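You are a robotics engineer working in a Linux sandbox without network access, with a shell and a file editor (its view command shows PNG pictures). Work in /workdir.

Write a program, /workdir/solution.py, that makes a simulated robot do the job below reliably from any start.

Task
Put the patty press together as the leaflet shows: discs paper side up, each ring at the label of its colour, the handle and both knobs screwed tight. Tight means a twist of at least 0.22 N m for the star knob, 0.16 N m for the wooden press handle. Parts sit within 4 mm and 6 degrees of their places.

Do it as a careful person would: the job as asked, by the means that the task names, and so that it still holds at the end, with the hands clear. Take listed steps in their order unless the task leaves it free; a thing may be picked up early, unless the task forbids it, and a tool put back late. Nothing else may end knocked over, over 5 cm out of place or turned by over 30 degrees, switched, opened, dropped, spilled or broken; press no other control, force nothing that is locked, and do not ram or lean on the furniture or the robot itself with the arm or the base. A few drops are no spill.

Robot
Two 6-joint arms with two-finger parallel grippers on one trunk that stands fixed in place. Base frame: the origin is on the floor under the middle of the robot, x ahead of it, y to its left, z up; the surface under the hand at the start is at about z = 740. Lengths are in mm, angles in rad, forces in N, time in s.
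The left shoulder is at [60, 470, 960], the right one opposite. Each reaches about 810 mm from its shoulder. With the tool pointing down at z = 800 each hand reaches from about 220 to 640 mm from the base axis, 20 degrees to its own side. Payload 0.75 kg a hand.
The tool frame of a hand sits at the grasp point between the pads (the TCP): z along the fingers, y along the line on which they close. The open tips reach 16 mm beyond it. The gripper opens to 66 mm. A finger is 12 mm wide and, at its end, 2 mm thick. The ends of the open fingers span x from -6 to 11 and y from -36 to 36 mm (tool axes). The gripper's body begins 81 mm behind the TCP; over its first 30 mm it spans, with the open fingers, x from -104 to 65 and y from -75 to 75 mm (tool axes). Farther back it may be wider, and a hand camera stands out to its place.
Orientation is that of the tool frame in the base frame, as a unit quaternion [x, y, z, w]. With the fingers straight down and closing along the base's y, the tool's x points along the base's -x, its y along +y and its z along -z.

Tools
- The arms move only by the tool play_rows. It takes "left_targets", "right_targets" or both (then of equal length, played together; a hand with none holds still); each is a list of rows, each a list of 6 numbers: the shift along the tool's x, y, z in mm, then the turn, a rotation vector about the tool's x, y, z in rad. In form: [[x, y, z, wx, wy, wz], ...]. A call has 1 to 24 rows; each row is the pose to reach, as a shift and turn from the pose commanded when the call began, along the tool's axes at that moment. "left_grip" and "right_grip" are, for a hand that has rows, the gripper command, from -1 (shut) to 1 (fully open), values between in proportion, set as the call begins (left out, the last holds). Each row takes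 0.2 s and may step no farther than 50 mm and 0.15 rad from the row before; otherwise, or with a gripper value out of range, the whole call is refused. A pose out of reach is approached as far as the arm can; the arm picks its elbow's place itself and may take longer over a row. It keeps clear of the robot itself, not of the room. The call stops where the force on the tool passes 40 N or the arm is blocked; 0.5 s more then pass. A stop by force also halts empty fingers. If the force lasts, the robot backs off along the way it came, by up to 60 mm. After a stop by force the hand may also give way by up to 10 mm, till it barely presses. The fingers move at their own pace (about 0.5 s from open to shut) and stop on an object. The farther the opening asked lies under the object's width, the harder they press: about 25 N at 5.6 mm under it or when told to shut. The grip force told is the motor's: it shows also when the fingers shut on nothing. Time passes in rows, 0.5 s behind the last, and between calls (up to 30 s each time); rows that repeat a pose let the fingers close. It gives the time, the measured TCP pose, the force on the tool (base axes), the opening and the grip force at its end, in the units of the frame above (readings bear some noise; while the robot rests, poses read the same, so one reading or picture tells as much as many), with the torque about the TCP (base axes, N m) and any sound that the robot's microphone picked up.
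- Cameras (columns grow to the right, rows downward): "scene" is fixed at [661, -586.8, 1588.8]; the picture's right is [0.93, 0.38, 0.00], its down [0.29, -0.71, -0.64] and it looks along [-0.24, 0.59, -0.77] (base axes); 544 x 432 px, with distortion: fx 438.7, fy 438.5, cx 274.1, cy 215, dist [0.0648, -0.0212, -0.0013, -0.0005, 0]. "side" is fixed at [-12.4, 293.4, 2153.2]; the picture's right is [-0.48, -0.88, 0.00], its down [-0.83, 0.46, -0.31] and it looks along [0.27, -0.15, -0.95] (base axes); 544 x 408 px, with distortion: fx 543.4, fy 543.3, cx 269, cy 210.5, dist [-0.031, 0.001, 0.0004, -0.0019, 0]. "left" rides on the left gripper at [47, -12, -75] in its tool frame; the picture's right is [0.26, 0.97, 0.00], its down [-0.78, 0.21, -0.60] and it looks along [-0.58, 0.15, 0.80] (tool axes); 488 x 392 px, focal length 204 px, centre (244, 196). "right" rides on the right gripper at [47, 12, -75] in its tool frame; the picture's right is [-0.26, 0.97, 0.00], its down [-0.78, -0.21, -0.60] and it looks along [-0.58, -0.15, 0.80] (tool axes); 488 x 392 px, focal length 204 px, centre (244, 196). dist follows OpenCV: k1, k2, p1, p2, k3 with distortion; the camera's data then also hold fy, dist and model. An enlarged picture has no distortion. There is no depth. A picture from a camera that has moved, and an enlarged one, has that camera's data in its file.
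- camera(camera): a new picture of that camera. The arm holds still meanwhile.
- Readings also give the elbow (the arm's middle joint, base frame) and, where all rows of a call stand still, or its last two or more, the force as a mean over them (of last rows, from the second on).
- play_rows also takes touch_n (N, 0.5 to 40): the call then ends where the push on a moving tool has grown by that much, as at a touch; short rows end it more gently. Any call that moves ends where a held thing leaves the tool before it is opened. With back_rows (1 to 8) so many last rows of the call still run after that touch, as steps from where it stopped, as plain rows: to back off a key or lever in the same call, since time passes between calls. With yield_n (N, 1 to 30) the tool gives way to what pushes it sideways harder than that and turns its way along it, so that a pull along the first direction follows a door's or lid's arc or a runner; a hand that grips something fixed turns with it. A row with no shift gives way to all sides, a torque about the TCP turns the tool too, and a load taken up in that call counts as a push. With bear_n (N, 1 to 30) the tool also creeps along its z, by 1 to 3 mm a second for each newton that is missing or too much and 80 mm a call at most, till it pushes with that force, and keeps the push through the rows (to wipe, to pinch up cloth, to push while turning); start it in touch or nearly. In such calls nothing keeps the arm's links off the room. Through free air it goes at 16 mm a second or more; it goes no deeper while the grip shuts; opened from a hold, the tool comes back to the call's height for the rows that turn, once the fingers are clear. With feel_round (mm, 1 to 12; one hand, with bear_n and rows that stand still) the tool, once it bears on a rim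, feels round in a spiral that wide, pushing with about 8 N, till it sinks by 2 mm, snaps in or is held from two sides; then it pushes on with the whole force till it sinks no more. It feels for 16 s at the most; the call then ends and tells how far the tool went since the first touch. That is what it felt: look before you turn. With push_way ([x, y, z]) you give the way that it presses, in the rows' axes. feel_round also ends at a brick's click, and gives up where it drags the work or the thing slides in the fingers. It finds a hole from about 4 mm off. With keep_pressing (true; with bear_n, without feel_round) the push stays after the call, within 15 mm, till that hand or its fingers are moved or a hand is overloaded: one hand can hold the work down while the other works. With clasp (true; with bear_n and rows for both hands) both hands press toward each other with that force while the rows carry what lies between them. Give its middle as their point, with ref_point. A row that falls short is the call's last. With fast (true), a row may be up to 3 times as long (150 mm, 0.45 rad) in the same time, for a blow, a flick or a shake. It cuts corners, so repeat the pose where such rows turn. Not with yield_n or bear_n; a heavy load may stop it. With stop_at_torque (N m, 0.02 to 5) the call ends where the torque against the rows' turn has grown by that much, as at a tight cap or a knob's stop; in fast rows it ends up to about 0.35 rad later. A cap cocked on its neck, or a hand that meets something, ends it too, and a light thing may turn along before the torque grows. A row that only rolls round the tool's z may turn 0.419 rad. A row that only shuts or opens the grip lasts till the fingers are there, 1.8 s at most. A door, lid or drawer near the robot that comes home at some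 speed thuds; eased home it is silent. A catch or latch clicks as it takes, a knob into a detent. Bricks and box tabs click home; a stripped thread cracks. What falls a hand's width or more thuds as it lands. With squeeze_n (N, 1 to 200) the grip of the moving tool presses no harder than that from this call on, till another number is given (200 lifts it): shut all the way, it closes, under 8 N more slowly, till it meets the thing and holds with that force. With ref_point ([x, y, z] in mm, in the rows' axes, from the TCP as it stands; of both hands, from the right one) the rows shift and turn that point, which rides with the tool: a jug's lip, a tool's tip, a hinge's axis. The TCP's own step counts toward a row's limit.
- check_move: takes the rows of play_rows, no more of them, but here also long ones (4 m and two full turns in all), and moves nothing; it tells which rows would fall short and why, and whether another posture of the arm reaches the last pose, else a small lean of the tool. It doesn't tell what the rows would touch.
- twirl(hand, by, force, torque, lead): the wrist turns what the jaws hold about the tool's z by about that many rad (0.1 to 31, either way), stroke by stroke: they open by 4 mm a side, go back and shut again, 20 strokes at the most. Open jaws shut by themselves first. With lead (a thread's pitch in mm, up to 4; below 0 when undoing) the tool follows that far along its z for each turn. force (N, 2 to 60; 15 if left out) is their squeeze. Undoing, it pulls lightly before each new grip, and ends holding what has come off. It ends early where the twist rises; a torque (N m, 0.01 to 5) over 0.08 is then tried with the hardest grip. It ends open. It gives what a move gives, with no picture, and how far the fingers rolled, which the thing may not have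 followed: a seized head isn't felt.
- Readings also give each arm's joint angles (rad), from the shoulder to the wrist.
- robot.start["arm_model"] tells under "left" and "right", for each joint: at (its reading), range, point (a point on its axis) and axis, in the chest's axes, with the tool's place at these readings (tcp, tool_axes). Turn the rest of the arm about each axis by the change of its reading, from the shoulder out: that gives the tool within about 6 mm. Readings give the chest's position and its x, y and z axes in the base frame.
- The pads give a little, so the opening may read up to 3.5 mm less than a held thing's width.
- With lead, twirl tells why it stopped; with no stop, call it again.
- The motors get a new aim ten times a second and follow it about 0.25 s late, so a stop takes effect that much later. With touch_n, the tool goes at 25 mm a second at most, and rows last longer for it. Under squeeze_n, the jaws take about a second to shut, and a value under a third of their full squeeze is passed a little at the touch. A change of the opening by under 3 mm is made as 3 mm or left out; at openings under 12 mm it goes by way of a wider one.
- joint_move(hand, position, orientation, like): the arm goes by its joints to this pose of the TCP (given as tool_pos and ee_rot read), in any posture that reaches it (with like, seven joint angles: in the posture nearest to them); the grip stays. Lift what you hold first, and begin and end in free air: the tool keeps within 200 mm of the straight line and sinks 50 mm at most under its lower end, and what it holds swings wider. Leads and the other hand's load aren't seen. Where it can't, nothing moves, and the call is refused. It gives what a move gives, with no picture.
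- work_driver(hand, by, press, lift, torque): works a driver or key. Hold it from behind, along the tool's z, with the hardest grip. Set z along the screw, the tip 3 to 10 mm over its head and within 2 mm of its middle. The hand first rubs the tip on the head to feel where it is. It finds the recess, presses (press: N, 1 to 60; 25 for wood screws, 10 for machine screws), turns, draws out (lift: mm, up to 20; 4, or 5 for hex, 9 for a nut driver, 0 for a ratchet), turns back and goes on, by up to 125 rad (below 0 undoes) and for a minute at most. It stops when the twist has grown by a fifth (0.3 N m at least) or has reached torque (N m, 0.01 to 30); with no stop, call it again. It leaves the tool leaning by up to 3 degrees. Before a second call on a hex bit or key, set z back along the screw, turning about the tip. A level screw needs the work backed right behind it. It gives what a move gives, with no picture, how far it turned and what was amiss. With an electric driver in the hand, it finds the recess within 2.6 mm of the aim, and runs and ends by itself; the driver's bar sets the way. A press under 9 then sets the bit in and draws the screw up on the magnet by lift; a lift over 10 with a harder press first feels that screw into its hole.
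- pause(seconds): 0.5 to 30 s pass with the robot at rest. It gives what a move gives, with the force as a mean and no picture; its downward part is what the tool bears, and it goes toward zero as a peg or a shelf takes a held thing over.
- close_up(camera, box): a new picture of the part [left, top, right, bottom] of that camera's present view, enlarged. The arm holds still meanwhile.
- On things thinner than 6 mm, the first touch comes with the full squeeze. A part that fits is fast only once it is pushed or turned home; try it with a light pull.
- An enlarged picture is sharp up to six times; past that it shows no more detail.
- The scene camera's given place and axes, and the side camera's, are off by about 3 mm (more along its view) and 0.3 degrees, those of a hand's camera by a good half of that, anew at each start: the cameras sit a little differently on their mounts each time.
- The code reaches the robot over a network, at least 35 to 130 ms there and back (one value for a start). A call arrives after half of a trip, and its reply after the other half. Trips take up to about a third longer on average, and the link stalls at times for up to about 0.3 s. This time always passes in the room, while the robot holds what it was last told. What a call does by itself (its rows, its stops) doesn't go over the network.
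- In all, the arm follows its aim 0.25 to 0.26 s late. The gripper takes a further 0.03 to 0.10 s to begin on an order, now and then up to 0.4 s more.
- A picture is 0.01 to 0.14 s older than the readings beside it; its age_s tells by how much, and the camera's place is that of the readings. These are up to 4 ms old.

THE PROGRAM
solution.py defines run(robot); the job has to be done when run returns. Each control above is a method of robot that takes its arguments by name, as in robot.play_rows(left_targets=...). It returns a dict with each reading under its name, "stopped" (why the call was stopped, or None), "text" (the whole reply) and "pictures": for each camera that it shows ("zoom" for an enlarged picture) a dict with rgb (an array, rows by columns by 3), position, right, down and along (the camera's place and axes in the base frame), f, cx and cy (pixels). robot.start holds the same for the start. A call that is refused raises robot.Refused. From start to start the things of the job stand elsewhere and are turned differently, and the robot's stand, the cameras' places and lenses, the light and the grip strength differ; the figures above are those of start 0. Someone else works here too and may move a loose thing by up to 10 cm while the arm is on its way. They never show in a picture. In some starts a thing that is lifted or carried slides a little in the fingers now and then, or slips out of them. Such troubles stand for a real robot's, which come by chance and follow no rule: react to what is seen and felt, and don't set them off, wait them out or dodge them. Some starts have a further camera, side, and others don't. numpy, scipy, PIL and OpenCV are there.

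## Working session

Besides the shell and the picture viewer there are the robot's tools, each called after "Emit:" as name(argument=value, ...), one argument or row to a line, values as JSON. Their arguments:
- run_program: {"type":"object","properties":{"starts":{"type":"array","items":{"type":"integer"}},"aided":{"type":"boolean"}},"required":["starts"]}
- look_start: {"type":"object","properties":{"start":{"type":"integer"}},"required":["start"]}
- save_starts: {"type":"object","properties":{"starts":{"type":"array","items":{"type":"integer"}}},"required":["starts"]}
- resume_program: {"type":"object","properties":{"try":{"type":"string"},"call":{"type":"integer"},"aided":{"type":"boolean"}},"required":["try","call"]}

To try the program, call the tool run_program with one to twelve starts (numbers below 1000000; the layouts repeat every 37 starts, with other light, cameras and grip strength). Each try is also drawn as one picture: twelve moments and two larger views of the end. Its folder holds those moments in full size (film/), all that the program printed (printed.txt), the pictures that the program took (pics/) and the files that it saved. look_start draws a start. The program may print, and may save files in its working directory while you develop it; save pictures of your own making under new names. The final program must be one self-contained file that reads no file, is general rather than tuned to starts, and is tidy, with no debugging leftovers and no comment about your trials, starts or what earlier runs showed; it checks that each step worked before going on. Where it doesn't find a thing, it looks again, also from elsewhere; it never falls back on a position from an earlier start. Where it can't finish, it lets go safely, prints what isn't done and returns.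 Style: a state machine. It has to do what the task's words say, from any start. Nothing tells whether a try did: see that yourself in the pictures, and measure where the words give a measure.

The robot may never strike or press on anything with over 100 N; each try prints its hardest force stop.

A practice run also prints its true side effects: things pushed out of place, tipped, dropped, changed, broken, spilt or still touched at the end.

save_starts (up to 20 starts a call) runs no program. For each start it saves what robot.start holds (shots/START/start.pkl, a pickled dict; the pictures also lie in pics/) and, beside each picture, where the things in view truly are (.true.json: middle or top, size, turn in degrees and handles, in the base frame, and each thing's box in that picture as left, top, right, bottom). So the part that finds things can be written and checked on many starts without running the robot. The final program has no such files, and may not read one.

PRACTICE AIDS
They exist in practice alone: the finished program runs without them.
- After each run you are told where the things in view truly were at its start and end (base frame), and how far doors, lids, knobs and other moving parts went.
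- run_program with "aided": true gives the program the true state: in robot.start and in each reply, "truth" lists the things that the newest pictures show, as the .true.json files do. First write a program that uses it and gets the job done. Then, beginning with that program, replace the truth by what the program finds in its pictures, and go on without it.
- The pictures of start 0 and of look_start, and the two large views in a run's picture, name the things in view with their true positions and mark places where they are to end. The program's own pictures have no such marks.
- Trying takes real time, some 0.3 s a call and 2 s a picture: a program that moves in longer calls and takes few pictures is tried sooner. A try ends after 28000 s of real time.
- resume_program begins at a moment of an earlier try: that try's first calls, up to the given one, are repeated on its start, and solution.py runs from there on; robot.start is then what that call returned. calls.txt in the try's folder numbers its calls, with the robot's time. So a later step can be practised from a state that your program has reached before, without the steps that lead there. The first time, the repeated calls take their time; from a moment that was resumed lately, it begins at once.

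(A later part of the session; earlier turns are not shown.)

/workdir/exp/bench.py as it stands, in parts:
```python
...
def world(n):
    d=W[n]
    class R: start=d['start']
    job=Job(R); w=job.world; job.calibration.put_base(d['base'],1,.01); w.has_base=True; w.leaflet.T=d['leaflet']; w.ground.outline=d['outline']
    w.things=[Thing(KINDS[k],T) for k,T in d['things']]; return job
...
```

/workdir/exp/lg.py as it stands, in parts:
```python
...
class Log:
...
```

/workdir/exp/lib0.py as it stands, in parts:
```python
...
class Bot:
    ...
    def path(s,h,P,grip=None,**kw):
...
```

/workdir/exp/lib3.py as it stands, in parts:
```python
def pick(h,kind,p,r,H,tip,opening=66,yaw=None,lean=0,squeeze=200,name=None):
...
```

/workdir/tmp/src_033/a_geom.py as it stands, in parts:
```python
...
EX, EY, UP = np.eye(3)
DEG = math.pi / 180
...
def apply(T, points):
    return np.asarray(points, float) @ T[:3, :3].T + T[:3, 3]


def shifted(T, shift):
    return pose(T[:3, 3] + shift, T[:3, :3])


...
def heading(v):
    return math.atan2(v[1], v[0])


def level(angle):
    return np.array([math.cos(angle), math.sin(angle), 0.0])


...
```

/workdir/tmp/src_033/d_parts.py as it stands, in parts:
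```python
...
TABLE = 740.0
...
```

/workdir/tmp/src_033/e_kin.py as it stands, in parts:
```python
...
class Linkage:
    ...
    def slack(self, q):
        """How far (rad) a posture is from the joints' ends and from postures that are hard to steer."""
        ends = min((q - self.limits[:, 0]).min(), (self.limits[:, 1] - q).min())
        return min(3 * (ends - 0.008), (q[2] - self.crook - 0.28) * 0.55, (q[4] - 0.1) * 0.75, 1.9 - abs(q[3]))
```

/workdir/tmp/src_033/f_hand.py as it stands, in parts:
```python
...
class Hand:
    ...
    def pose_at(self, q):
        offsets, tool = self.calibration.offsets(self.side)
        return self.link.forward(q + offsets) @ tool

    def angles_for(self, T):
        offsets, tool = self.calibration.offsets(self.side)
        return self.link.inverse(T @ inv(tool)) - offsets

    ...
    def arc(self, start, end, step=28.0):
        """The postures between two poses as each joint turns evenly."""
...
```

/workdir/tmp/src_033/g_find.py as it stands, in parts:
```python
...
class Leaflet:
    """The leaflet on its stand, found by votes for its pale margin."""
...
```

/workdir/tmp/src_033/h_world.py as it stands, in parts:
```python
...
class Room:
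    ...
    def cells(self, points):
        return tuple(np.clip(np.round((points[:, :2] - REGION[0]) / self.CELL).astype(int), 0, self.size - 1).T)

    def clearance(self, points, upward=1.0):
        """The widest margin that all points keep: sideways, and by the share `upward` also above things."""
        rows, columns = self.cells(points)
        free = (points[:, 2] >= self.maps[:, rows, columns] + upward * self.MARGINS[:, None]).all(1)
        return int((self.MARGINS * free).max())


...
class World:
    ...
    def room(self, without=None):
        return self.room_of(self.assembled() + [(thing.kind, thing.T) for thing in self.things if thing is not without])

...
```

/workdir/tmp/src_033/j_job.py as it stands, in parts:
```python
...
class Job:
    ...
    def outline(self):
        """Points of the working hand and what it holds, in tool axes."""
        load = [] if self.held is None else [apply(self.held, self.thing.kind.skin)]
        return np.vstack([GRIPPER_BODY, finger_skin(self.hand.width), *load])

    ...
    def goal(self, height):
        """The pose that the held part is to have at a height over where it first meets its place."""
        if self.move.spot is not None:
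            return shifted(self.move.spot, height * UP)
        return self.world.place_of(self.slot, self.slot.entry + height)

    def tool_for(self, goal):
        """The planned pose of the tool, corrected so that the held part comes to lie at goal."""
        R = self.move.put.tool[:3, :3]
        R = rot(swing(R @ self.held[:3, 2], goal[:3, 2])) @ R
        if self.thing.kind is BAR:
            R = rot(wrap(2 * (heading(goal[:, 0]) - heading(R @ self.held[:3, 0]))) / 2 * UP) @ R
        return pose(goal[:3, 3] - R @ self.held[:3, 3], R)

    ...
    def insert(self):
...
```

```bash
cd /workdir && cat src/f_hand.py && ls runs | tail -20 && nproc
```

```text
# ---------------------------------------------------------------------------
# Calibration: a Kalman filter over both arms' errors and the place of the base
# ---------------------------------------------------------------------------

class Calibration:
    """Each arm has lasting joint offsets, offsets that change with its posture, and an offset of the tool."""

    LASTING = np.array([14, 8, 8, 35, 25, 50]) / 1000
    PASSING = np.array([1.5, 2.5, 2.5, 6, 6, 5]) / 1000
    TOOL = np.array([0.8, 0.8, 0.8, 0.004, 0.004, 0.004])
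    FLOOR = scatter(0.12, 0.12, 0.0008, 0.0008)
    ARMS = {"left": slice(0, 18), "right": slice(18, 36)}
    BASE = slice(36, 39)

    def __init__(self):
        arm = np.r_[self.LASTING, self.PASSING, self.TOOL]
        self.x, self.P = np.zeros(39), np.diag(np.r_[arm, arm, 0, 0, 0] ** 2)

    def offsets(self, side):
        lasting, passing, tool = self.x[self.ARMS[side]].reshape(3, 6)
        return lasting + passing, changed(np.eye(4), tool)

    def travel(self, side, angle):
        """Forgets what holds only near a posture, as the joints turn by angle."""
        keep, renew = np.ones(39), np.zeros(39)
        rows = np.arange(39)[self.ARMS[side]][6:12]
        keep[rows] = math.exp(-angle / 0.8 - 0.01)
        renew[rows] = (1 - keep[rows] ** 2) * self.PASSING ** 2
        self.x, self.P = keep * self.x, self.P * np.outer(keep, keep) + np.diag(renew)

    @property
    def base(self):
        x, y, yaw = self.x[self.BASE]
        return upright((x, y, TABLE + PLATE), yaw)

    def put_base(self, T, side, yaw):
        self.x[self.BASE] = T[0, 3], T[1, 3], heading(T[:, 0])
        self.P[self.BASE], self.P[:, self.BASE] = 0, 0
        self.loosen_base(side, yaw)

    def loosen_base(self, side, yaw):
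        self.P[self.BASE, self.BASE] += np.diag(np.square([side, side, yaw]))

    def slopes(self, hand, T, on_base):
        """How the pose at which a hand's camera finds a thing changes with the state."""
        H = np.zeros((6, 39))
        joints = hand.link.slopes(hand.q + self.offsets(hand.side)[0])
        tool = np.kron(np.eye(2), hand.T[:3, :3])
        H[:, self.ARMS[hand.side]] = -lever(T[:3, 3] - hand.T[:3, 3]) @ np.hstack([joints, joints, tool])
        if on_base:
            H[:, self.BASE] = lever(T[:3, 3] - self.base[:3, 3])[:, [0, 1, 5]]
        return H

    def expect(self, hand, T, own, on_base=False):
        """Where the camera should find a thing at T whose own pose has the covariance own."""
        H = self.slopes(hand, T, on_base)
        return Fit(T, H @ self.P @ H.T + own + self.FLOOR)

    def learn(self, hand, prior, fit, on_base=False):
        """Takes in a fit that was made from an expected pose; returns the thing's pose in the room."""
        seen = inv(hand.T) @ fit.T
        gain = self.P @ self.slopes(hand, prior.T, on_base).T @ np.linalg.inv(prior.spread)
        self.x = self.x + gain @ fit.moved
        kept = np.linalg.inv(np.linalg.inv(prior.spread) + np.linalg.inv(
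            np.linalg.inv(np.linalg.inv(fit.spread) - np.linalg.inv(prior.spread) * 0.999) + self.FLOOR))
        self.P = self.P - gain @ (prior.spread - kept) @ gain.T
        return hand.T @ seen


# ---------------------------------------------------------------------------
# A hand with its camera
# ---------------------------------------------------------------------------

OPEN = 66.0
DOWN = 2.2      # so little above its aim, a tool counts as down


class Trouble(Exception):
    """A step didn't work."""


class Stopped(Trouble):
    """The robot ended a move early."""


class Hand:
    """Moves by joint angles. Each joint sags and sticks within a band of lags, so the commands lead by that much."""

    # The band's middle and half width in mrad, each as a constant and per mm that the joint lifts the tool in a radian.
    SAG = np.array([[0, -4, -4.1, 0, -1, 0], [0, 0.031, 0.009, 0.054, 0.025, 0]]) / 1000
    STICK = np.array([[1.8, 4, 5.4, 2.8, 3.7, 2.6], [0, -0.0175, 0, 0, 0, 0]]) / 1000
    LEAST = np.array([0.6, 1.0, 1.5, 2.0, 2.0, 2.0]) / 1000     # a joint doesn't turn back for less
    STEERING = np.array([1.0, 0, 0, 1.5, 3.0, 3.0])             # shares of the joints in small corrections
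    NOISE, ENCODER = np.array([0.15, 0.15, 0.15, 0.002, 0.002, 0.002]), 0.0005

    def __init__(self, robot, side, calibration):
        self.robot, self.side, self.calibration = robot, side, calibration
        self.link = Linkage(robot.start, side)
        self.mount, self.measured = camera_mount(side), False
        self.q = self.link.angles(robot.start[side + "_joint angles"])
        self.take(robot.start)
        self.command, self.sense = self.q.copy(), np.zeros(6)    # sense: the way that each joint turned last
        self.failures = Counter()                                # of each lean, in the present step

    def take(self, reply):
        read = pose(reply[self.side + "_tool_pos"], Rotation.from_quat(reply[self.side + "_ee_rot"]).as_matrix())
        before, q = self.q, self.link.angles(reply[self.side + "_joint angles"])
        slopes = self.link.slopes(q) / self.NOISE[:, None]
        miss = change(self.link.forward(q), read) / self.NOISE
        self.q = q + np.linalg.solve(slopes.T @ slopes + np.eye(6) / self.ENCODER ** 2, slopes.T @ miss)
        self.calibration.travel(self.side, norm(self.q - before))
        self.width, self.squeeze = reply[self.side + "_gripper_width"], reply[self.side + "_grasp_force"]
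        self.force, self.torque = (np.array(reply[self.side + key]) for key in ("_ft_force", "_wrist_torque"))
        self.reply = reply

    def pose_at(self, q):
        offsets, tool = self.calibration.offsets(self.side)
        return self.link.forward(q + offsets) @ tool

    def angles_for(self, T):
        offsets, tool = self.calibration.offsets(self.side)
        return self.link.inverse(T @ inv(tool)) - offsets

    @property
    def T(self):
        """The true pose of the tool, as far as it is known."""
        return self.pose_at(self.q)

    def lag(self, q, sense):
        weights = np.stack([np.ones(6), self.link.slopes(q)[2]])
        return ((self.SAG + sense * self.STICK) * weights).sum(0)

    def anchor(self, command):
        """Sets the joints' commands outright, which clears the error that rows add up."""
        T = self.link.forward(command)
        try:
            self.take(self.robot.joint_move(hand=self.side, position=T[:3, 3].tolist(),
                                            orientation=Rotation.from_matrix(T[:3, :3]).as_quat().tolist(),
                                            like=list(self.reply[self.side + "_joint angles"])))
            self.command = command
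        except self.robot.Refused:
            self.send([command] * 2)

    def relax(self):
        """Puts each joint's command in the middle of its band, so that the tool presses on nothing."""
        self.sense = np.zeros(6)
        self.anchor(self.q + self.lag(self.q, self.sense))

    def send(self, commands, width=None, **options):
        """Plays commanded joint angles as rows."""
        if width is not None:
            options[self.side + "_grip"] = float(np.clip(2 * width / OPEN - 1, -1, 1))
        steps = []
        for a, b in zip([self.command, *commands], commands):
            parts = (apart(self.link.forward(a), self.link.forward(b)) / (44, 0.135)).max()
            steps += list(np.linspace(a, b, int(parts) + 2)[1:])
        for first in range(0, len(steps), 24):
            back, batch = inv(self.link.forward(self.command)), steps[first:first + 24]
            rows = [change(np.eye(4), back @ self.link.forward(q)).tolist() for q in batch]
            self.take(self.robot.play_rows(**{self.side + "_targets": rows}, **options))
            self.command = batch[-1]
            if stop := self.reply["stopped"]:
                self.relax()
                raise Stopped(stop)

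    def commands_for(self, postures):
        """Yields for each posture the commands that lead to it; joints that turn back first take up their slack."""
        at, command = self.q, self.command
        extra = np.clip(command - at - self.lag(at, self.sense), -0.05, 0.05)
        for q in postures:
            onward = np.sign(q - at) == self.sense
            turns = ~onward & (np.abs(q - at) > self.LEAST)
            self.sense = np.where(turns, np.sign(q - at), self.sense)
            lag = self.lag(q, self.sense) + extra
            slack = [np.where(turns, at + lag, command)] if turns[1:3].any() else []
            at = np.where(onward | turns, q, at)
            command = at + lag
            yield slack + [command]

    def follow(self, postures, **options):
        """Goes through postures in one flowing move; returns the torque on the tool at its end."""
        steps = list(self.commands_for(postures))
        for slack in steps[0][:-1]:     # not as a row: a stop on torque takes its axis from the first row
            self.anchor(slack)
        self.send([commands[-1] for commands in steps + steps[-1:]], **options)
        torque = self.torque
        self.relax()
        return torque

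    def step_through(self, postures):
        """Goes through postures that lie close together one by one, which is more exact."""
        for q, commands in zip(postures, self.commands_for(postures)):
            for command in commands:
                self.anchor(command)
                if self.reply["stopped"] or (command is commands[-1] and apart(self.pose_at(q), self.T)[0] > 18):
                    self.relax()
                    raise Stopped("the hand is held up")

    def line(self, start, end, step=20.0):
        """The postures along a straight line."""
        distance, angle = apart(start, end)
        count = max(1, math.ceil(max(distance / step, angle / 0.08)))
        return [self.angles_for(between(start, end, (k + 1) / count)) for k in range(count)]

    def arc(self, start, end, step=28.0):
        """The postures between two poses as each joint turns evenly."""
        first, last, count = self.angles_for(start), self.angles_for(end), 1
        while True:
            postures = np.linspace(first, last, count + 1)
            poses = [self.link.forward(q) for q in postures]
            if all(d < step and a < step / 280 for d, a in map(apart, poses, poses[1:])):
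                return list(postures[1:])
            count += 1 + count // 4

    def glide(self, *stops):
        """Goes along straight lines."""
        self.step_through([q for pair in zip((self.T, *stops), stops) for q in self.line(*pair)])

    def sweep_to(self, T, **options):
        self.follow(self.arc(self.T, T), **options)

    def rise(self, height):
        self.glide(shifted(self.T, height * UP))

    def circle(self, start, point, angle, sink, step=0.1, **options):
        """Turns from the pose start about the vertical through a point (tool axes) and sinks meanwhile.

        Returns the torque about the vertical at the end.
        """
        count, pivot = math.ceil(abs(angle) / step), apply(start, point)
        return self.follow([self.angles_for(shifted(turned(start, share * angle * UP, pivot), -share * sink * UP))
                            for share in np.arange(1, count + 1) / count], **options)[2]

    def miss(self, T, point):
        """The shift of a point (tool axes) and the turn that the tool lacks to the pose T."""
        return change(self.T @ pose(point), T @ pose(point))

    def steer(self, T, point, drop, yaw_arm=0.0):
        """Goes down by drop and meanwhile brings a point (tool axes) over where it is at the pose T.

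        yaw_arm is the distance from the point at which a turn about the vertical matters.
        """
        miss = self.miss(T, point)
        if norm(miss[:2]) > 2.2 or norm(miss[3:5]) > 0.022 or abs(miss[5]) > 0.05:
            self.step_through([self.angles_for(shifted(T, -(miss[2] + drop) * UP))])
            return
        rows = np.eye(6)[[0, 1, 5]] * np.array([[1], [1], [max(yaw_arm, 10)]])
        slopes = lever(self.T[:3, :3] @ point) @ self.link.slopes(self.q) * self.STEERING
        shares = np.linalg.lstsq(rows @ slopes, rows @ miss * (0.7, 0.7, 0.7 * (yaw_arm > 0)), rcond=None)[0]
        drop = max(drop + slopes[2] @ shares, 0.3 * drop)
        self.step_through([self.angles_for(shifted(self.T, -drop * UP)) + self.STEERING * shares])

    def come_down_to(self, T):
        """Goes to a pose from straight above."""
        self.glide(shifted(T, max(8.0, self.T[2, 3] - T[2, 3] - 10) * UP), T)

    def lower(self, T, point, stride, give=3.5, guided=False, yaw_arm=0.0):
        """Steps down to T till the tool is held up by give; returns how far above T a point (tool axes) ends.

        If guided, the tool keeps to the upright line that it is on. Held up early, it eases off and tries again,
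        as long as that gets it farther.
        """
        reached = math.inf
        while True:
            above, behind = -self.miss(T, point)[2], 0.0
            while above > 0.6 and behind < give:
                drop = min(stride, max(above, 1.5))
                self.steer(self.T if guided else T, point, drop, yaw_arm)
                before, above = above, -self.miss(T, point)[2]
                short = drop - (before - above)
                behind = behind + short if short > 0.4 * drop else 0.0
            if not DOWN <= above < reached - 2:
                return above
            reached = above
            self.relax()

    def grip(self, width):
        self.send([self.command] * 4, width)

    def picture(self, data):
        """A picture of this hand's camera, placed in tool axes and with the fingers masked."""
        picture = Picture(data, self.mount)
        for hull in finger_hulls(self.width):
            picture.cover(hull)
        return picture

    def look(self):
        """A wide picture, placed in the room."""
        return self.placed(self.picture(self.robot.camera(camera=self.side)["pictures"][self.side]))

    def look_at(self, points, border=12):
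        """An enlarged picture round points, all in tool axes."""
        local = apply(inv(self.mount), points)
        pixels = WIDE_SIZE / 2 + WIDE_F * local[:, :2] / np.maximum(local[:, 2:], 10)
        low, high = np.clip([pixels.min(0) - border, pixels.max(0) + border], 0, WIDE_SIZE)
        half = WIDE_SIZE / 2 * np.clip(((high - low) / WIDE_SIZE).max(), 0.18, 1)
        middle = np.clip((low + high) / 2, half, WIDE_SIZE - half)
        box = [int(v) for v in np.r_[middle - half, middle + half]]
        return self.picture(self.robot.close_up(camera=self.side, box=box)["pictures"]["zoom"])

    def look_closely(self, kind, T, border=12):
        """An enlarged picture of a part in the room."""
        return self.placed(self.look_at(apply(inv(self.T) @ T, kind.skin), border))

    def placed(self, picture):
        picture.place = self.T @ self.mount
        return picture

    def find_mount(self):
        """Measures where the camera sits, from the open fingertips; False if they aren't made out."""
        shape = fingertip_shape(self.width)
        picture = self.look_at([(x, y, z) for x in (-14, 16) for y in (-44, 44) for z in (0, 16)])
        picture.covered[:] = 0
        prior = Fit(np.eye(4), scatter(1.6, 1.6, 0.003, 0.003))
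        starts = sweep(picture, shape, [pose(depth * self.mount[:3, 2]) for depth in (-6, -3, 0, 3, 6)], 24, most=6)
        fit = max((refine([picture], shape, prior, T, reach=8) for T in starts), key=lambda f: f.support, default=prior)
        if fit.support > 0.85:
            self.mount = inv(fit.T) @ self.mount
        return fit.support > 0.85
032_start24
032_start25
032_start26
032_start27
032_start28
032_start29
032_start30
032_start31
033_start26
033_start29
033_start30
033_start31
033_start49
033_start52
033_start53
033_start57
033_start58
033_start61
033_start64
033_start65
2
```

```bash
cd /workdir && cat > exp/d29.py <<'E'
import sys,time; sys.path.insert(0,'exp')
from lg import *
np.set_printoptions(precision=3,suppress=True,linewidth=160)
L=Log('033_start29')
job=L.job(859); h=job.hand; room=job.world.room()
print('side',h.side,'T',h.T[:3,3],'q',h.q,'slack',h.link.slack(h.q), 'ik',h.angles_for(h.T), h.link.slack(h.angles_for(h.T)))
print('crook',h.link.crook,'limits',h.link.limits.T)
over=job.tool_for(job.goal(70)); print('over',over[:3,3],h.angles_for(over),h.link.slack(h.angles_for(over)))
pts=job.outline()
for up in range(0,140,20):
    T=shifted(h.T,up*UP); q=h.angles_for(T); print(up,q,round(h.link.slack(q),3),round(room.clearance(apply(T,pts)),1), round(apply(T,pts)[:,2].min()-TABLE,1))
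print('pick',job.move.pick.tool[:3,3],job.move.pick.lean,h.link.slack(h.angles_for(job.move.pick.tool)))
job=L.job(886); 
for t in job.world.things: print(t.kind.name,t.T[:3,3])
E
./py exp/d29.py; sed -n 400,440p runs/033_start29/notes.txt; grep -n "plan " runs/032_start29/notes.txt | head -40
```

```text
side left T [756.444 247.939 805.294] q [-0.206  1.148  0.838 -1.199  0.44   1.442] slack 0.19599417661023 ik [-0.206  1.148  0.838 -1.199  0.44   1.442] 0.19599417661023133
crook 0.19585419065066517 limits [[-3.054 -1.815  0.035 -3.054 -1.833 -3.054]
 [ 3.054  1.222  3.107  3.054  2.199  3.054]]
over [455.058 125.938 847.151] [-0.394  0.941  1.115 -0.98   1.565  2.147] 0.3516145109550434
0 [-0.206  1.148  0.838 -1.199  0.44   1.442] 0.196 8 28.1
20 [-0.206  1.106  0.854 -1.144  0.45   1.382] 0.208 8 48.1
40 [-0.206  1.067  0.863 -1.085  0.463  1.316] 0.213 8 68.1
60 [-0.206  1.031  0.864 -1.022  0.48   1.247] 0.214 8 88.1
80 [-0.206  0.999  0.859 -0.959  0.501  1.177] 0.211 8 108.1
100 [-0.206  0.97   0.846 -0.897  0.525  1.106] 0.204 8 128.1
120 [-0.206  0.946  0.825 -0.836  0.554  1.036] 0.192 8 148.1
pick [757.035 248.438 777.409] 60 -0.007699664524570361
sleeve [ 456.199 -288.467  740.   ]
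bar [368.005 -38.226 740.   ]
handle [ 473.882 -327.159  752.679]
knob [ 392.304 -312.916  740.   ]
knob [ 389.01  -382.965  740.   ]
sleeve [ 448.025 -442.448  740.   ]
spring [ 641.137 -316.266  740.   ]
spring [ 649.309 -406.012  740.   ]
follower [761.784 244.737 740.   ]
   fit154 confirmed spring sup 0.22 n 55 [-1.7  0.3 -1.3 -0.  -0.1 -1. ]
   fit155 confirmed spring sup 0.23 n 56 [  -2.9    2.     1.6  -78.2 -132.     0.4]
   fit156 track_base base sup 0.90 n 287 [-0.6 -1.8  1.7 -0.1 -0.1 -0.1]
   fit157 track_base base sup 0.99 n 68 [-1.5  0.4 -1.3  0.1  0.1 -0.1]
   fit158 track_base base sup 0.00 n 0 [0. 0. 0. 0. 0. 0.]
   fit159 track_base base sup 0.94 n 280 [-1.2  0.1  0.3  0.1  0.1 -0.3]
   fit160 track_base base sup 0.90 n 183 [ 0.2  0.1  0.4  0.1 -0.  -0.1]
   fit161 confirmed bar sup 0.95 n 19 [ 0.3  0.6 -0.7  0.4 -0.5  0.2]
   fit162 confirmed spring sup 0.23 n 17 [ -0.5   0.8  -0.6 -26.1  44.1  -0.4]
   fit163 confirmed spring sup 0.23 n 19 [  0.1  -0.1  -0.  -27.1  27.1  -1.3]
   fit164 confirmed spring sup 0.22 n 23 [  0.3  -0.3  -0.6 111.4 -62.8  -0.3]
   fit165 confirmed spring sup 0.34 n 45 [ -0.3   0.9  -2.2 150.3 -30.8   0. ]
   fit166 confirmed spring sup 0.33 n 45 [   1.5    0.1    0.7 -140.8    1.3   -1.2]
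   fit167 confirmed spring sup 0.20 n 31 [ 2.   0.6  0.4 99.2 25.  -3.3]
   fit168 confirmed spring sup 0.16 n 29 [-0.1 -2.9 -1.5 88.3 51.8 -0.8]
   fit169 track_base base sup 0.00 n 0 [0. 0. 0. 0. 0. 0.]
   fit170 confirmed spring sup 0.21 n 43 [ -4.5  -0.9  -3.1 -88.2 -73.9  -1.5]
   fit171 confirmed spring sup 0.20 n 44 [ -3.   -2.4  -2.5 -14.  -21.5   2.1]
   fit172 confirmed spring sup 0.20 n 49 [-2.9 -2.  -3.   8.3 24.2 -3.7]
   fit173 confirmed spring sup 0.26 n 63 [ -3.8   0.7   0.8  -1.2 -89.6   4.2]
   fit174 confirmed spring sup 0.28 n 65 [ -6.6  -1.6  -1.4 -27.7 150.9   0.1]
   fit175 confirmed spring sup 0.20 n 52 [ -2.9  -0.6  -2.8 -57.1 142.5  -2.7]
   fit176 confirmed spring sup 0.19 n 49 [ 4.8 -2.3  0.  -8.4  9.6 -2.5]
   fit177 track_base base sup 0.00 n 0 [0. 0. 0. 0. 0. 0.]
   fit178 track_base base sup 1.00 n 103 [-0.3 -0.1  0.5  0.   0.   0.1]
   fit179 track_base base sup 1.00 n 214 [-0.2 -0.4 -0.7 -0.   0.1  0.1]
   fit180 track_base base sup 0.00 n 0 [0. 0. 0. 0. 0. 0.]
   fit181 track_base base sup 0.00 n 0 [0. 0. 0. 0. 0. 0.]
[945] choose follower at  t=1110 cpu=169 real=1132
[945] search follower at  t=1110 cpu=170 real=1134
   fit182 track_base base sup 0.00 n 0 [0. 0. 0. 0. 0. 0.]
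   fit183 track_base base sup 0.00 n 0 [0. 0. 0. 0. 0. 0.]
   fit184 track_base base sup 0.00 n 0 [0. 0. 0. 0. 0. 0.]
   fit185 track_base base sup 1.00 n 36 [-0.1  0.7  0.6  0.1 -0.   0. ]
   fit186 track_base base sup 0.95 n 247 [-0.5  0.1 -0.2 -0.1  0.   0.1]
   fit187 track_base base sup 0.95 n 168 [-0.  -0.7  2.  -0.2 -0.   0. ]
   fit188 track_base base sup 0.84 n 284 [-1.5  0.1 -0.1  0.   0.2 -0. ]
   fit189 track_base base sup 0.97 n 36 [-2.2  0.2 -1.6  0.1  0.2 -0.2]
   fit190 track_base base sup 0.00 n 0 [0. 0. 0. 0. 0. 0.]
   fit191 confirmed spring sup 0.18 n 34 [-1.2  1.3 -3.5 62.8 12.2  1.4]
   fit192 confirmed spring sup 0.18 n 38 [  0.4   4.7  -1.7 104.5  48.4  -0.2]
39:   plan disc left 0 -0.0 -0.0 [386.5 184.  744.5] [352. 162. 740.]
59:   plan disc right 36 1.8 0.9 [351.8 162.7 744.5] None
87:   plan disc left 42 1.7 2.4 [377.3 269.4 744.5] None
115:   plan disc left -30 0.5 1.6 [345.3 355.  744.5] [412. -58. 740.]
135:   plan disc right 8 0.3 0.6 [413.3 -58.6 744.5] None
163:   plan red ring left 48 2.1 4.2 [606.8 280.1 753. ] None
192:   plan yellow ring left 42 2.2 3.7 [533.  150.4 753. ] None
221:   plan green ring left 36 1.3 1.7 [480.2 246.5 753. ] [ 412. -108.  740.]
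243:   plan green ring right 0 0.0 0.8 [ 414.4 -107.5  753. ] None
272:   plan follower left -40 0.8 3.0 [438.  351.3 758. ] None
301:   plan follower left -40 1.4 3.6 [682.1 262.5 758. ] None
330:   plan follower left 60 9.9 2.8 [760.7 245.2 758. ] [492. 182. 740.]
367:   plan follower left 60 13.8 2.8 [757.2 239.5 758. ] [432. 162. 740.]
387:   plan follower left 23 0.6 0.3 [432.6 162.2 758. ] [422. -48. 740.]
407:   plan follower right 8 0.0 0.6 [422.6 -48.7 758. ] None
436:   plan sleeve right 36 1.3 2.2 [ 460.7 -289.9  763. ] None
465:   plan sleeve right 8 0.0 0.9 [ 451.1 -444.3  763. ] None
497:   plan bar right 16 0.3 0.4 [368.3 -38.6 752. ] None
```

```bash
cd /workdir && cat src/h_world.py | sed -n 1,330p
```

```text
# ---------------------------------------------------------------------------
# What is known of the table
# ---------------------------------------------------------------------------

@dataclass(eq=False)
class Thing:
    """A loose part."""
    kind: Kind
    T: np.ndarray
    merit: float = 1.0          # how well it was seen
    home: np.ndarray = None     # for a part that lies askew on the press, its former pose on the table

    @property
    def middle(self):
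        return apply(self.T, (0, 0, self.kind.height / 2))

    @property
    def stands(self):
        return self.T[2, 2] > 0.9

    @property
    def fallen(self):
        return not self.stands and self.kind in (SLEEVE, SPRING)

    @property
    def table_pose(self):
        return resting(self) if self.home is None else self.home

    def ways_round(self):
        """The poses that it may be taken to have: a fallen sleeve or spring is the same from both ends."""
        return [self.T] + [self.T @ pose(self.kind.height * UP, rot(math.pi * EX))] * self.fallen

    def like(self, other):
        """Its pose, if it may be the other one seen anew; else None."""
        if self.kind is other.kind and norm(self.middle - other.middle) < 15:
            return next((T for T in self.ways_round() if T[:3, 2] @ other.T[:3, 2] > math.cos(12 * DEG)), None)
        return None

    def overlaps(self, other):
        a, b = (thing.T @ pose((0, 0, thing.kind.height / 2)) for thing in (self, other))
        spines = [apply(T, np.linspace(-140, 140, 29)[:, None] * EX * (thing.kind is BAR))[:, :2]
                  for T, thing in ((a, self), (b, other))]
        return norm(spines[0][:, None] - spines[1], axis=2).min() < max(0.8 * (self.kind.radius + other.kind.radius), 22)


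def lying(kind):
    """The pose of a part on its side at the origin, for those that can lie."""
    rise = 8.5 * DEG if kind is HANDLE else 0.0
    height = 16.3 if kind is HANDLE else kind.radius
    return pose((0, 0, TABLE + height), rot((math.pi / 2 - rise) * EY)) @ pose((0, 0, -kind.height / 2))


def resting(thing):
    """The nearest pose in which a part rests."""
    kind, T = thing.kind, thing.T
    if thing.home is not None:
        return T
    if thing.stands:
        return upright((*T[:2, 3], TABLE), heading(T[:, 0]))
    return upright((*thing.middle[:2], 0), heading(T[:, 2])) @ lying(kind)


def rests(kind, fallen):
    """Ways in which a part may be met with: pose, turns about the vertical, height of its plainest edges."""
    yaws = {BAR: np.arange(0, 180, 3) * DEG, KNOB: KNOB.yaws}.get(kind, (0.0,))
    standing = (pose((0, 0, TABLE)), yaws, TABLE + kind.rim)
    on_side = (lying(kind), np.arange(0, 360 if kind is HANDLE else 180, 15) * DEG, TABLE + kind.radius)
    if kind is HANDLE:
        return [on_side, standing]
    return [standing, on_side] if fallen and kind in (SLEEVE, SPRING) else [standing]


def on_table(picture, thing):
    """Whether the picture has the part's colour on it and the bare table round it."""
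    kind, T = thing.kind, thing.T
    if not kind.may_show(np.median(colours_at(picture, kind.skin, kind.shape, T), axis=0)):
        return False
    shadow = apply(T, kind.skin)[:, :2]
    ways = np.array([level(angle)[:2] for angle in np.arange(0, 360, 10) * DEG])
    fringe = np.c_[shadow[(shadow @ ways.T).argmax(0)] + 7 * ways, np.full(len(ways), TABLE)]
    if kind is BAR:
        fringe = apply(T, [(x, y, 0) for x in range(-150, 151, 15) for y in (-24, 24)])
    return is_table(colours_at(picture, apply(inv(T), fringe), kind.shape, T)).mean() > 0.42


def sightings(picture, kinds, fallen):
    """The parts of these kinds that a wide picture shows on the table, best first."""
    found = []
    for kind in kinds:
        coarse, score, shown = (2.0, 0.85, 0.25) if kind is BAR else (1.0, 0.75, 0.5)
        for rest, yaws, height in rests(kind, fallen):
            starts = guesses(picture, kind.far, rest, yaws, height, 30, coarse, 0.2)
            for T in [T for T in starts if on_table(picture, Thing(kind, T))][:6]:
                fit = refine([picture], kind.far, Fit(T, scatter(3, 2, 0.01, 0.08)), None, (), 4 * coarse)
                sharp = picture.f / norm(fit.T[:3, 3] - picture.place[:3, 3])
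                thing = Thing(kind, fit.T, fit.score ** 3 * fit.shown * math.sqrt(sharp))
                if fit.score > score and fit.shown > shown and on_table(picture, thing):
                    found.append(thing)
    return sorted(found, key=lambda thing: -thing.merit)


@dataclass(eq=False)
class Slot:
    """A place in the press. Heights are those of the part's foot over the plate."""
    name: str
    kind: Kind
    x: float
    entry: float            # where the part first meets what takes it
    seat: float             # where it ends
    twist: float = 0.0      # N m from which it is tight, if it is screwed
    height: float = None    # where the part is; None while the place is empty
    aside: tuple = (0, 0)   # how far the place lies from its middle, for the play of the bar
    tight: bool = False

    @property
    def filled(self):
        return self.height is not None

    @property
    def done(self):
        return self.filled and (self.tight or not self.twist)


def leaflet_steps():
    pins = [(f"at the {colour} label", x) for colour, x in LABEL_X.items()]
    posts = [("on the red side's post", -POST_X), ("on the green side's post", POST_X)]
    return ([Slot("disc " + where, DISC, x, PIN_TOP, 0) for where, x in pins]
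            + [Slot(kind.name, kind, LABEL_X[colour], 9, 0) for colour, kind in RINGS.items()]
            + [Slot("follower " + where, FOLLOWER, x, 26, 9) for where, x in pins]
            + [Slot("sleeve " + where, SLEEVE, x, POST_TOP, 0) for where, x in posts]
            + [Slot("bar", BAR, 0, POST_TOP, 46), Slot("handle", HANDLE, 0, 70, 57.5, 0.16)]
            + [Slot("spring " + where, SPRING, x, POST_TOP, 58) for where, x in posts]
            + [Slot("knob " + where, KNOB, x, POST_TOP, SHOULDER, 0.22) for where, x in posts])


class Room:
    """A map of how high things stand, in several copies that are widened by growing margins."""

    CELL, MARGINS = 2.0, np.array([2, 4, 8, 14, 22])
    STAND_FRONT, STAND_TOP, NEIGHBOURS = 184.0, 840.0, 105.0

    def __init__(self, clouds, outline):
        self.size = ((REGION[1] - REGION[0]) / self.CELL).astype(int)
        heights = np.full(self.size, TABLE, np.float32)
        points = np.vstack(clouds)
        np.maximum.at(heights, self.cells(points), points[:, 2])
        x, y = (low + self.CELL * np.arange(count) for low, count in zip(REGION[0], self.size))
        heights[x < self.STAND_FRONT] = self.STAND_TOP
        heights[:, (y < outline[:, 1].min() - self.NEIGHBOURS) | (y > outline[:, 1].max() + self.NEIGHBOURS)] = TABLE + 130
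        self.maps = np.array([cv2.dilate(heights, cv2.getStructuringElement(cv2.MORPH_ELLIPSE, (m + 1, m + 1)))
                              for m in self.MARGINS.tolist()])

    def cells(self, points):
        return tuple(np.clip(np.round((points[:, :2] - REGION[0]) / self.CELL).astype(int), 0, self.size - 1).T)

    def clearance(self, points, upward=1.0):
        """The widest margin that all points keep: sideways, and by the share `upward` also above things."""
        rows, columns = self.cells(points)
        free = (points[:, 2] >= self.maps[:, rows, columns] + upward * self.MARGINS[:, None]).all(1)
        return int((self.MARGINS * free).max())


class Sight(Enum):
    SEEN = auto()
    HIDDEN = auto()     # too little of the thing's place is in view
    MISSED = auto()     # the place is in view, but the thing isn't


class World:
    def __init__(self, calibration):
        self.calibration, self.leaflet, self.ground = calibration, Leaflet(), Ground()
        self.things, self.slots, self.has_base = [], leaflet_steps(), False
        self.barred = []        # points of the table that turned out not to be free

    def place_of(self, slot, height=None):
        return self.calibration.base @ pose(np.r_[slot.aside, slot.seat if height is None else height] + slot.x * EX)

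    def assembled(self, without=None):
        return [(slot.kind, self.place_of(slot, slot.height)) for slot in self.slots
                if slot.filled and slot is not without]

    def occluders(self, without=None):
        return [(POSTS, self.calibration.base, -0.3)] + [(kind.shape, T, 1.0) for kind, T in self.assembled(without)]

    def wanted(self):
        """The kinds of the parts that aren't in the press yet, one entry for each part."""
        return [slot.kind for slot in self.slots if not slot.filled]

    def missing(self):
        wanted = self.wanted()
        return [kind for kind in dict.fromkeys(wanted) if sum(t.kind is kind for t in self.things) < wanted.count(kind)]

    def room_of(self, solids):
        clouds = [apply(T, kind.skin) for kind, T in [(BASE, self.calibration.base), *solids]]
        return Room(clouds + [apply(self.leaflet.T, Leaflet.SKIN)], self.ground.outline)

    def room(self, without=None):
        return self.room_of(self.assembled() + [(thing.kind, thing.T) for thing in self.things if thing is not without])

    def later_room(self, kind):
        """The room as it will be at the last step for a kind of part, without the loose parts."""
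        last = max(k for k, slot in enumerate(self.slots) if slot.kind is kind)
        return self.room_of([(slot.kind, self.place_of(slot)) for slot in self.slots[:last]])

    def find_base(self, hand, picture):
        """Looks for the base all over a wide picture; True if it is found."""
        fits, back, yaws = [], inv(self.calibration.base), np.arange(0, 360, 4) * DEG
        for guess in guesses(picture, BASE.shape, pose((0, 0, TABLE + PLATE)), yaws, TABLE + PLATE, 8, 2.2, 0.15):
            for T in (guess, guess @ upright((0, -16, 0), math.pi)):
                others = [(shape, T @ back @ place, margin) for shape, place, margin in self.occluders()]
                prior = self.calibration.expect(hand, T, scatter(8, 0.2, 0.001, 0.06))
                fits.append(refine([picture], BASE.shape, prior, None, others, 10))
        best = max(fits, key=lambda fit: fit.support * fit.count, default=None)
        if best is None or best.support < 0.72 or best.count < 100:
            return False
        self.calibration.put_base(best.T, 10, 0.05)
        self.has_base = True
        return self.track_base(hand, [picture]) is Sight.SEEN

    def track_base(self, hand, pictures, others=()):
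        """Corrects the calibration by the base, if the pictures show it near where it is expected."""
        prior = self.calibration.expect(hand, self.calibration.base, scatter(0.01, 0.2, 0.001, 0.0001), True)
        others, camera = self.occluders() + list(others), pictures[0].place
        if np.trace(prior.spread[3:, 3:]) > 0.03 ** 2:
            starts = [turned(prior.T, roll * DEG * camera[:3, 2], camera[:3, 3]) for roll in (-6, -3, 0, 3, 6)]
            fit, least = search(pictures, BASE.shape, prior, others, 30, starts=starts), 50
        else:
            fit = search(pictures, BASE.shape, prior, others, 10)
            least = 8 if apart(prior.T, fit.T)[0] < 2.5 else 20
        if fit.support < (0.7 if fit.count > 80 else 0.88) or fit.count < least:
            return Sight.MISSED if fit.count > 100 * fit.support else Sight.HIDDEN
        self.calibration.learn(hand, prior, fit, True)
        for picture in pictures:
            hand.placed(picture)
        return Sight.SEEN

    def base_in_view(self, hand, tool, load):
        """How many of the base's edge points the camera would see from a pose of the tool."""
        picture = hand.picture(BLANK)
        picture.place = tool @ hand.mount
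        return Outline(picture, BASE.shape, self.calibration.base, self.occluders() + load).weight.sum()

    def track_stud(self, hand, pictures, others):
        """Measures where the bar holds its stud, for the handle."""
        bar, handle = (slot for slot in self.slots if slot.kind in (BAR, HANDLE))
        prior = self.calibration.expect(hand, self.place_of(bar), scatter(0.7, 0.3, 0.003, 0.005), True)
        fit = search(pictures, BAR.shape, prior, self.occluders(bar) + others, 5)
        if fit.score > BAR.sure and fit.count > 40:
            T = self.calibration.learn(hand, prior, fit, True)
            bar.aside = handle.aside = np.clip(apply(inv(self.calibration.base), T[:3, 3])[:2], -2, 2)

    def find_on_press(self, hand, slot):
        """The pose of a slot's part, if an enlarged picture shows it in or near its place."""
        kind, others = slot.kind, self.occluders(slot)
        heights = np.linspace(slot.seat, slot.entry, 2 + int(slot.entry - slot.seat) // 14)
        places = [self.place_of(slot, height) for height in heights]
        picture = hand.placed(hand.look_at(np.vstack([apply(inv(hand.T) @ T, kind.skin) for T in places]), 45))
        tilts = np.array([(0, 0, 0), (1, 0, 0), (-1, 0, 0), (0, 1, 0), (0, -1, 0)]) * (0.06 if kind is BAR else 0.2)
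        askew = sweep(picture, kind.shape, [T @ pose(R=rot(tilt)) for T in places for tilt in tilts],
                      40 * picture.f / WIDE_F, others, 8)
        best, beat = None, kind.sure
        for starts, spread, reach, doubt in ((places, scatter(1.5, 3, 0.02, 0.3), 6, 0.0),
                                             (askew, scatter(4, 6, 0.15, 0.3), 4, 0.08)):
            for T in starts:
                fit = search([picture], kind.shape, Fit(T, spread), others, reach, kind.yaws)
                tinted = kind.may_show(colours_at(picture, kind.skin, kind.shape, fit.T, others)).mean()
                if fit.score - doubt > beat and fit.count > 25 and fit.shown > 0.35 and tinted > 0.26:
                    best, beat = fit.T, fit.score - doubt
        return best

    def height_in(self, slot, T):
        """The height at which a part at T sits in a slot; None if it doesn't."""
        off = inv(self.place_of(slot)) @ T
        highest = slot.entry - slot.seat - 1 if slot.twist else 3.2
        if norm(off[:2, 3]) > 3.2 or off[2, 3] > highest or off[2, 2] < math.cos(5.5 * DEG):
            return None
        return slot.seat + max(0.0, off[2, 3]) * (slot.twist > 0)

    def mask(self, picture):
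        """Masks the press and the leaflet."""
        base = self.calibration.base
        picture.cover(apply(base, BASE.skin[BASE.skin[:, 2] <= 0]))
        for sign in (-1, 1):
            picture.cover(apply(base, [(sign * POST_X + x, y, z) for x in (-6, 6) for y in (-6, 6) for z in (0, POST_TOP)]))
        for kind, T in self.assembled():
            picture.cover(apply(T, kind.skin))
        if self.leaflet.T is not None:
            picture.cover(apply(self.leaflet.T, Leaflet.SHAPE.edges(None)[:, :3]))

    def may_be(self, thing):
        """Whether there is room on the table for a part where it seems to be."""
        return not self.leaflet.covers(thing.middle) and (not thing.fallen or self.ground.depth(thing.middle) > 4)

    def scan(self, hand, picture, fallen=False):
        """Brings the list of loose parts up to date with a wide picture that the hand has just taken."""
        self.mask(picture)
        self.things = [thing for thing in self.things if not is_gone(picture, thing) and self.may_be(thing)]
        seen, met = list(filter(self.may_be, sightings(picture, dict.fromkeys(self.wanted()), fallen))), []
        for new in seen:
            if any(new.overlaps(thing) for thing in met):
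                continue
            met.append(new)
            if self.twin_of(new) is None:
                rivals = [rival for rival in self.things + seen if rival.home is None and rival.overlaps(new)]
                new = confirmed(hand, new, rivals)
            if new is None:
                continue
            known = self.twin_of(new)
            if known is None:
                self.things = [thing for thing in self.things if not thing.overlaps(new)] + [new]
            elif new.merit > 0.8 * known.merit:
                known.T, known.merit = resting(Thing(new.kind, new.like(known))), new.merit

    def twin_of(self, new):
        """The known part that a sighting is taken for, if there is no doubt."""
        known = [thing for thing in self.things if thing.overlaps(new)]
        return known[0] if len(known) == 1 and new.like(known[0]) is not None else None


def is_gone(picture, thing):
    """Whether a picture has the bare table where a part was."""
    if picture.shows(picture.project(apply(thing.T, thing.kind.skin))).mean() < 0.35:
        return False
    colours = colours_at(picture, thing.kind.skin, thing.kind.shape, thing.T)
    return (is_table(colours, 1.0) & ~thing.kind.may_show(colours)).mean() > 0.8


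def is_taken(picture, kind, T):
    """Whether a picture has something else than the table where a part is to rest."""
```

```bash
cd /workdir && cat > exp/d29.py <<'E'
import sys,time; sys.path.insert(0,'exp')
from lg import *
np.set_printoptions(precision=3,suppress=True,linewidth=160)
L=Log('033_start29')
job=L.job(859); hand=job.hand; room=job.world.room()
target=job.tool_for(job.goal(70)); points=job.outline(); start=hand.T
sk=apply(job.world.leaflet.T,Leaflet.SKIN); print('leaflet',sk.min(0),sk.max(0), job.world.leaflet.T[:3,3], heading(job.world.leaflet.T[:,0])/DEG)
print('tool',start)
for draw_in in (0,120):
  for height in np.arange(min(start[2, 3], target[2, 3]), 1100, 20):
    stops = [shifted(T, max(0, height - T[2, 3]) * UP) for T in (start, target)]
    if draw_in:
        middle = hand.pose_at(np.mean([hand.angles_for(T) for T in stops], axis=0))
        stops.insert(1, shifted(middle, draw_in * level(heading(hand.link.shoulder - middle[:3, 3]))))
    sl=[hand.link.slack(hand.angles_for(T)) for T in stops]
    ms=[]
    for q in (q for pair in zip(stops, stops[1:]) for q in hand.arc(*pair, 14.0)):
        cloud = apply(hand.pose_at(q), points)
        ms.append(room.clearance(cloud) if cloud[:, 2].min() > TABLE + 50 else 0)
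    print(draw_in,round(height),np.array(sl),' '.join(map(str,ms)))
import cv2
m=room.maps[0]; im=np.clip((m-TABLE)*1.2,0,255).astype(np.uint8); im=cv2.cvtColor(im,cv2.COLOR_GRAY2BGR)
for T,c in ((start,(0,0,255)),(target,(0,255,0))):
    r,cc=room.cells(apply(T,points)); im[r,cc]=c
cv2.imwrite('tmp/m.png',cv2.resize(im[::-1,::-1],None,fx=1.6,fy=1.6))
E
./py exp/d29.py
```

```text
leaflet [ 588.234 -243.367  747.262] [ 921.978  218.373 1013.162] [608.543 -23.744 745.443] 4.410505368433888
tool [[ -0.406   0.604   0.686 756.444]
 [  0.295   0.797  -0.527 247.939]
 [ -0.865  -0.011  -0.502 805.294]
 [  0.      0.      0.      1.   ]]
0 805 [0.196 0.352] 0 0 0 0 0 0 0 0 0 0 0 0 0 0 0 0 0 0 0 0 0 0 0 0 0 0 0 0 0 0 22 22 22 22 22 22 22
0 825 [0.208 0.352] 0 0 0 0 0 0 0 0 0 0 0 0 0 0 0 0 0 0 0 0 0 0 0 0 0 0 0 0 0 14 22 22 22 22 22 22 22
0 845 [0.213 0.352] 4 0 0 0 0 0 0 0 0 0 0 0 0 0 0 0 0 0 0 0 0 0 0 0 0 0 0 8 14 14 22 22 22 22 22 22 22
0 865 [0.214 0.352] 4 0 0 0 0 0 0 0 0 0 0 0 0 0 0 0 0 0 0 0 0 0 2 2 4 8 14 14 22 22 22 22 22 22 22 22 22
0 885 [0.211 0.35 ] 4 0 0 0 0 0 0 0 0 0 0 0 0 0 0 0 0 0 0 4 4 4 4 8 8 14 14 22 22 22 22 22 22 22 22 22 22
0 905 [0.204 0.344] 4 0 0 0 0 0 0 0 0 0 0 0 0 0 0 0 0 0 4 8 8 8 8 14 14 22 22 22 22 22 22 22 22 22 22 22 22
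0 925 [0.192 0.336] 4 0 0 0 0 0 0 0 0 0 0 0 0 0 0 0 2 8 14 14 14 14 14 22 22 22 22 22 22 22 22 22 22 22 22 22 22
0 945 [0.177 0.324] 4 0 0 0 0 0 0 0 0 0 0 0 0 0 0 2 8 14 14 22 22 22 22 22 22 22 22 22 22 22 22 22 22 22 22 22 22
0 965 [0.156 0.309] 4 0 0 0 0 0 0 0 0 0 0 0 0 0 4 8 14 14 22 22 22 22 22 22 22 22 22 22 22 22 22 22 22 22 22 22 22
0 985 [0.128 0.29 ] 4 0 0 0 0 0 0 0 0 0 0 0 0 4 8 14 22 22 22 22 22 22 22 22 22 22 22 22 22 22 22 22 22 22 22 22 22
0 1005 [0.093 0.267] 4 0 0 0 0 0 0 0 0 0 0 2 8 8 14 22 22 22 22 22 22 22 22 22 22 22 22 22 22 22 22 22 22 22 22 22 22
0 1025 [0.045 0.239] 4 0 0 0 0 0 0 0 0 0 4 8 14 14 22 22 22 22 22 22 22 22 22 22 22 22 22 22 22 22 22 22 22 22 22 22 22
0 1045 [-0.027  0.206] 4 0 0 0 0 0 0 0 0 4 8 14 14 22 22 22 22 22 22 22 22 22 22 22 22 22 22 22 22 22 22 22 22 22 22 22 22
0 1065 [-0.032  0.166] 8 4 2 0 0 0 2 4 8 14 14 22 22 22 22 22 22 22 22 22 22 22 22 22 22 22 22 22 22 22 22 22 22 22 22 22 22
0 1085 [-0.032  0.115] 22 22 14 14 14 8 8 14 14 22 22 22 22 22 22 22 22 22 22 22 22 22 22 22 22 22 22 22 22 22 22 22 22 22 22 22 22
120 805 [0.196 0.57  0.352] 0 0 0 0 0 0 0 0 0 0 0 0 0 0 0 0 0 0 0 0 0 0 0 0 0 0 0 0 0 22 22 22 22 22 22 22 22 22 22 22 22
120 825 [0.208 0.603 0.352] 0 0 0 0 0 0 0 0 0 0 0 0 0 0 0 0 0 0 0 0 0 0 0 0 0 0 0 22 22 22 22 22 22 22 22 22 22 22 22 22 22
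120 845 [0.213 0.607 0.352] 8 4 4 2 0 0 0 0 0 0 0 0 0 0 0 0 0 0 0 0 0 0 0 0 0 22 22 22 22 22 22 22 22 22 22 22 22 22 22 22 22
120 865 [0.214 0.614 0.352] 8 4 4 4 2 2 0 0 0 0 0 0 0 0 0 2 8 14 22 22 22 22 22 22 22 22 22 22 22 22 22 22 22 22 22 22 22 22 22 22 22
120 885 [0.211 0.623 0.35 ] 8 4 4 4 2 2 0 0 0 0 0 0 0 0 4 8 14 22 22 22 22 22 22 22 22 22 22 22 22 22 22 22 22 22 22 22 22 22 22 22 22
120 905 [0.204 0.635 0.344] 8 4 4 4 2 2 0 0 0 0 0 0 0 2 8 14 22 22 22 22 22 22 22 22 22 22 22 22 22 22 22 22 22 22 22 22 22 22 22 22 22
120 925 [0.192 0.65  0.336] 8 4 4 4 2 2 0 0 0 0 0 2 4 8 14 22 22 22 22 22 22 22 22 22 22 22 22 22 22 22 22 22 22 22 22 22 22 22 22 22 22
120 945 [0.177 0.652 0.324] 8 4 4 4 2 2 2 2 0 0 2 4 8 14 14 22 22 22 22 22 22 22 22 22 22 22 22 22 22 22 22 22 22 22 22 22 22 22 22 22 22
120 965 [0.156 0.64  0.309] 8 4 4 4 2 4 2 2 2 2 4 8 14 22 22 22 22 22 22 22 22 22 22 22 22 22 22 22 22 22 22 22 22 22 22 22 22 22 22 22 22
120 985 [0.128 0.625 0.29 ] 8 4 4 4 2 4 2 2 4 8 8 14 22 22 22 22 22 22 22 22 22 22 22 22 22 22 22 22 22 22 22 22 22 22 22 22 22 22 22 22 22
120 1005 [0.093 0.608 0.267] 8 4 4 4 2 2 2 4 4 8 14 22 22 22 22 22 22 22 22 22 22 22 22 22 22 22 22 22 22 22 22 22 22 22 22 22 22 22 22 22 22
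120 1025 [0.045 0.588 0.239] 8 4 4 4 2 2 4 8 8 14 22 22 22 22 22 22 22 22 22 22 22 22 22 22 22 22 22 22 22 22 22 22 22 22 22 22 22 22 22 22 22
120 1045 [-0.027  0.563  0.206] 8 4 4 4 4 4 8 8 14 14 22 22 22 22 22 22 22 22 22 22 22 22 22 22 22 22 22 22 22 22 22 22 22 22 22 22 22 22 22 22 22
120 1065 [-0.032  0.55   0.166] 8 8 8 8 8 8 14 14 22 22 22 22 22 22 22 22 22 22 22 22 22 22 22 22 22 22 22 22 22 22 22 22 22 22 22 22 22 22 22 22 22
120 1085 [-0.032  0.537  0.115] 22 22 22 14 14 22 22 22 22 22 22 22 22 22 22 22 22 22 22 22 22 22 22 22 22 22 22 22 22 22 22 22 22 22 22 22 22 22 22 22 22
```

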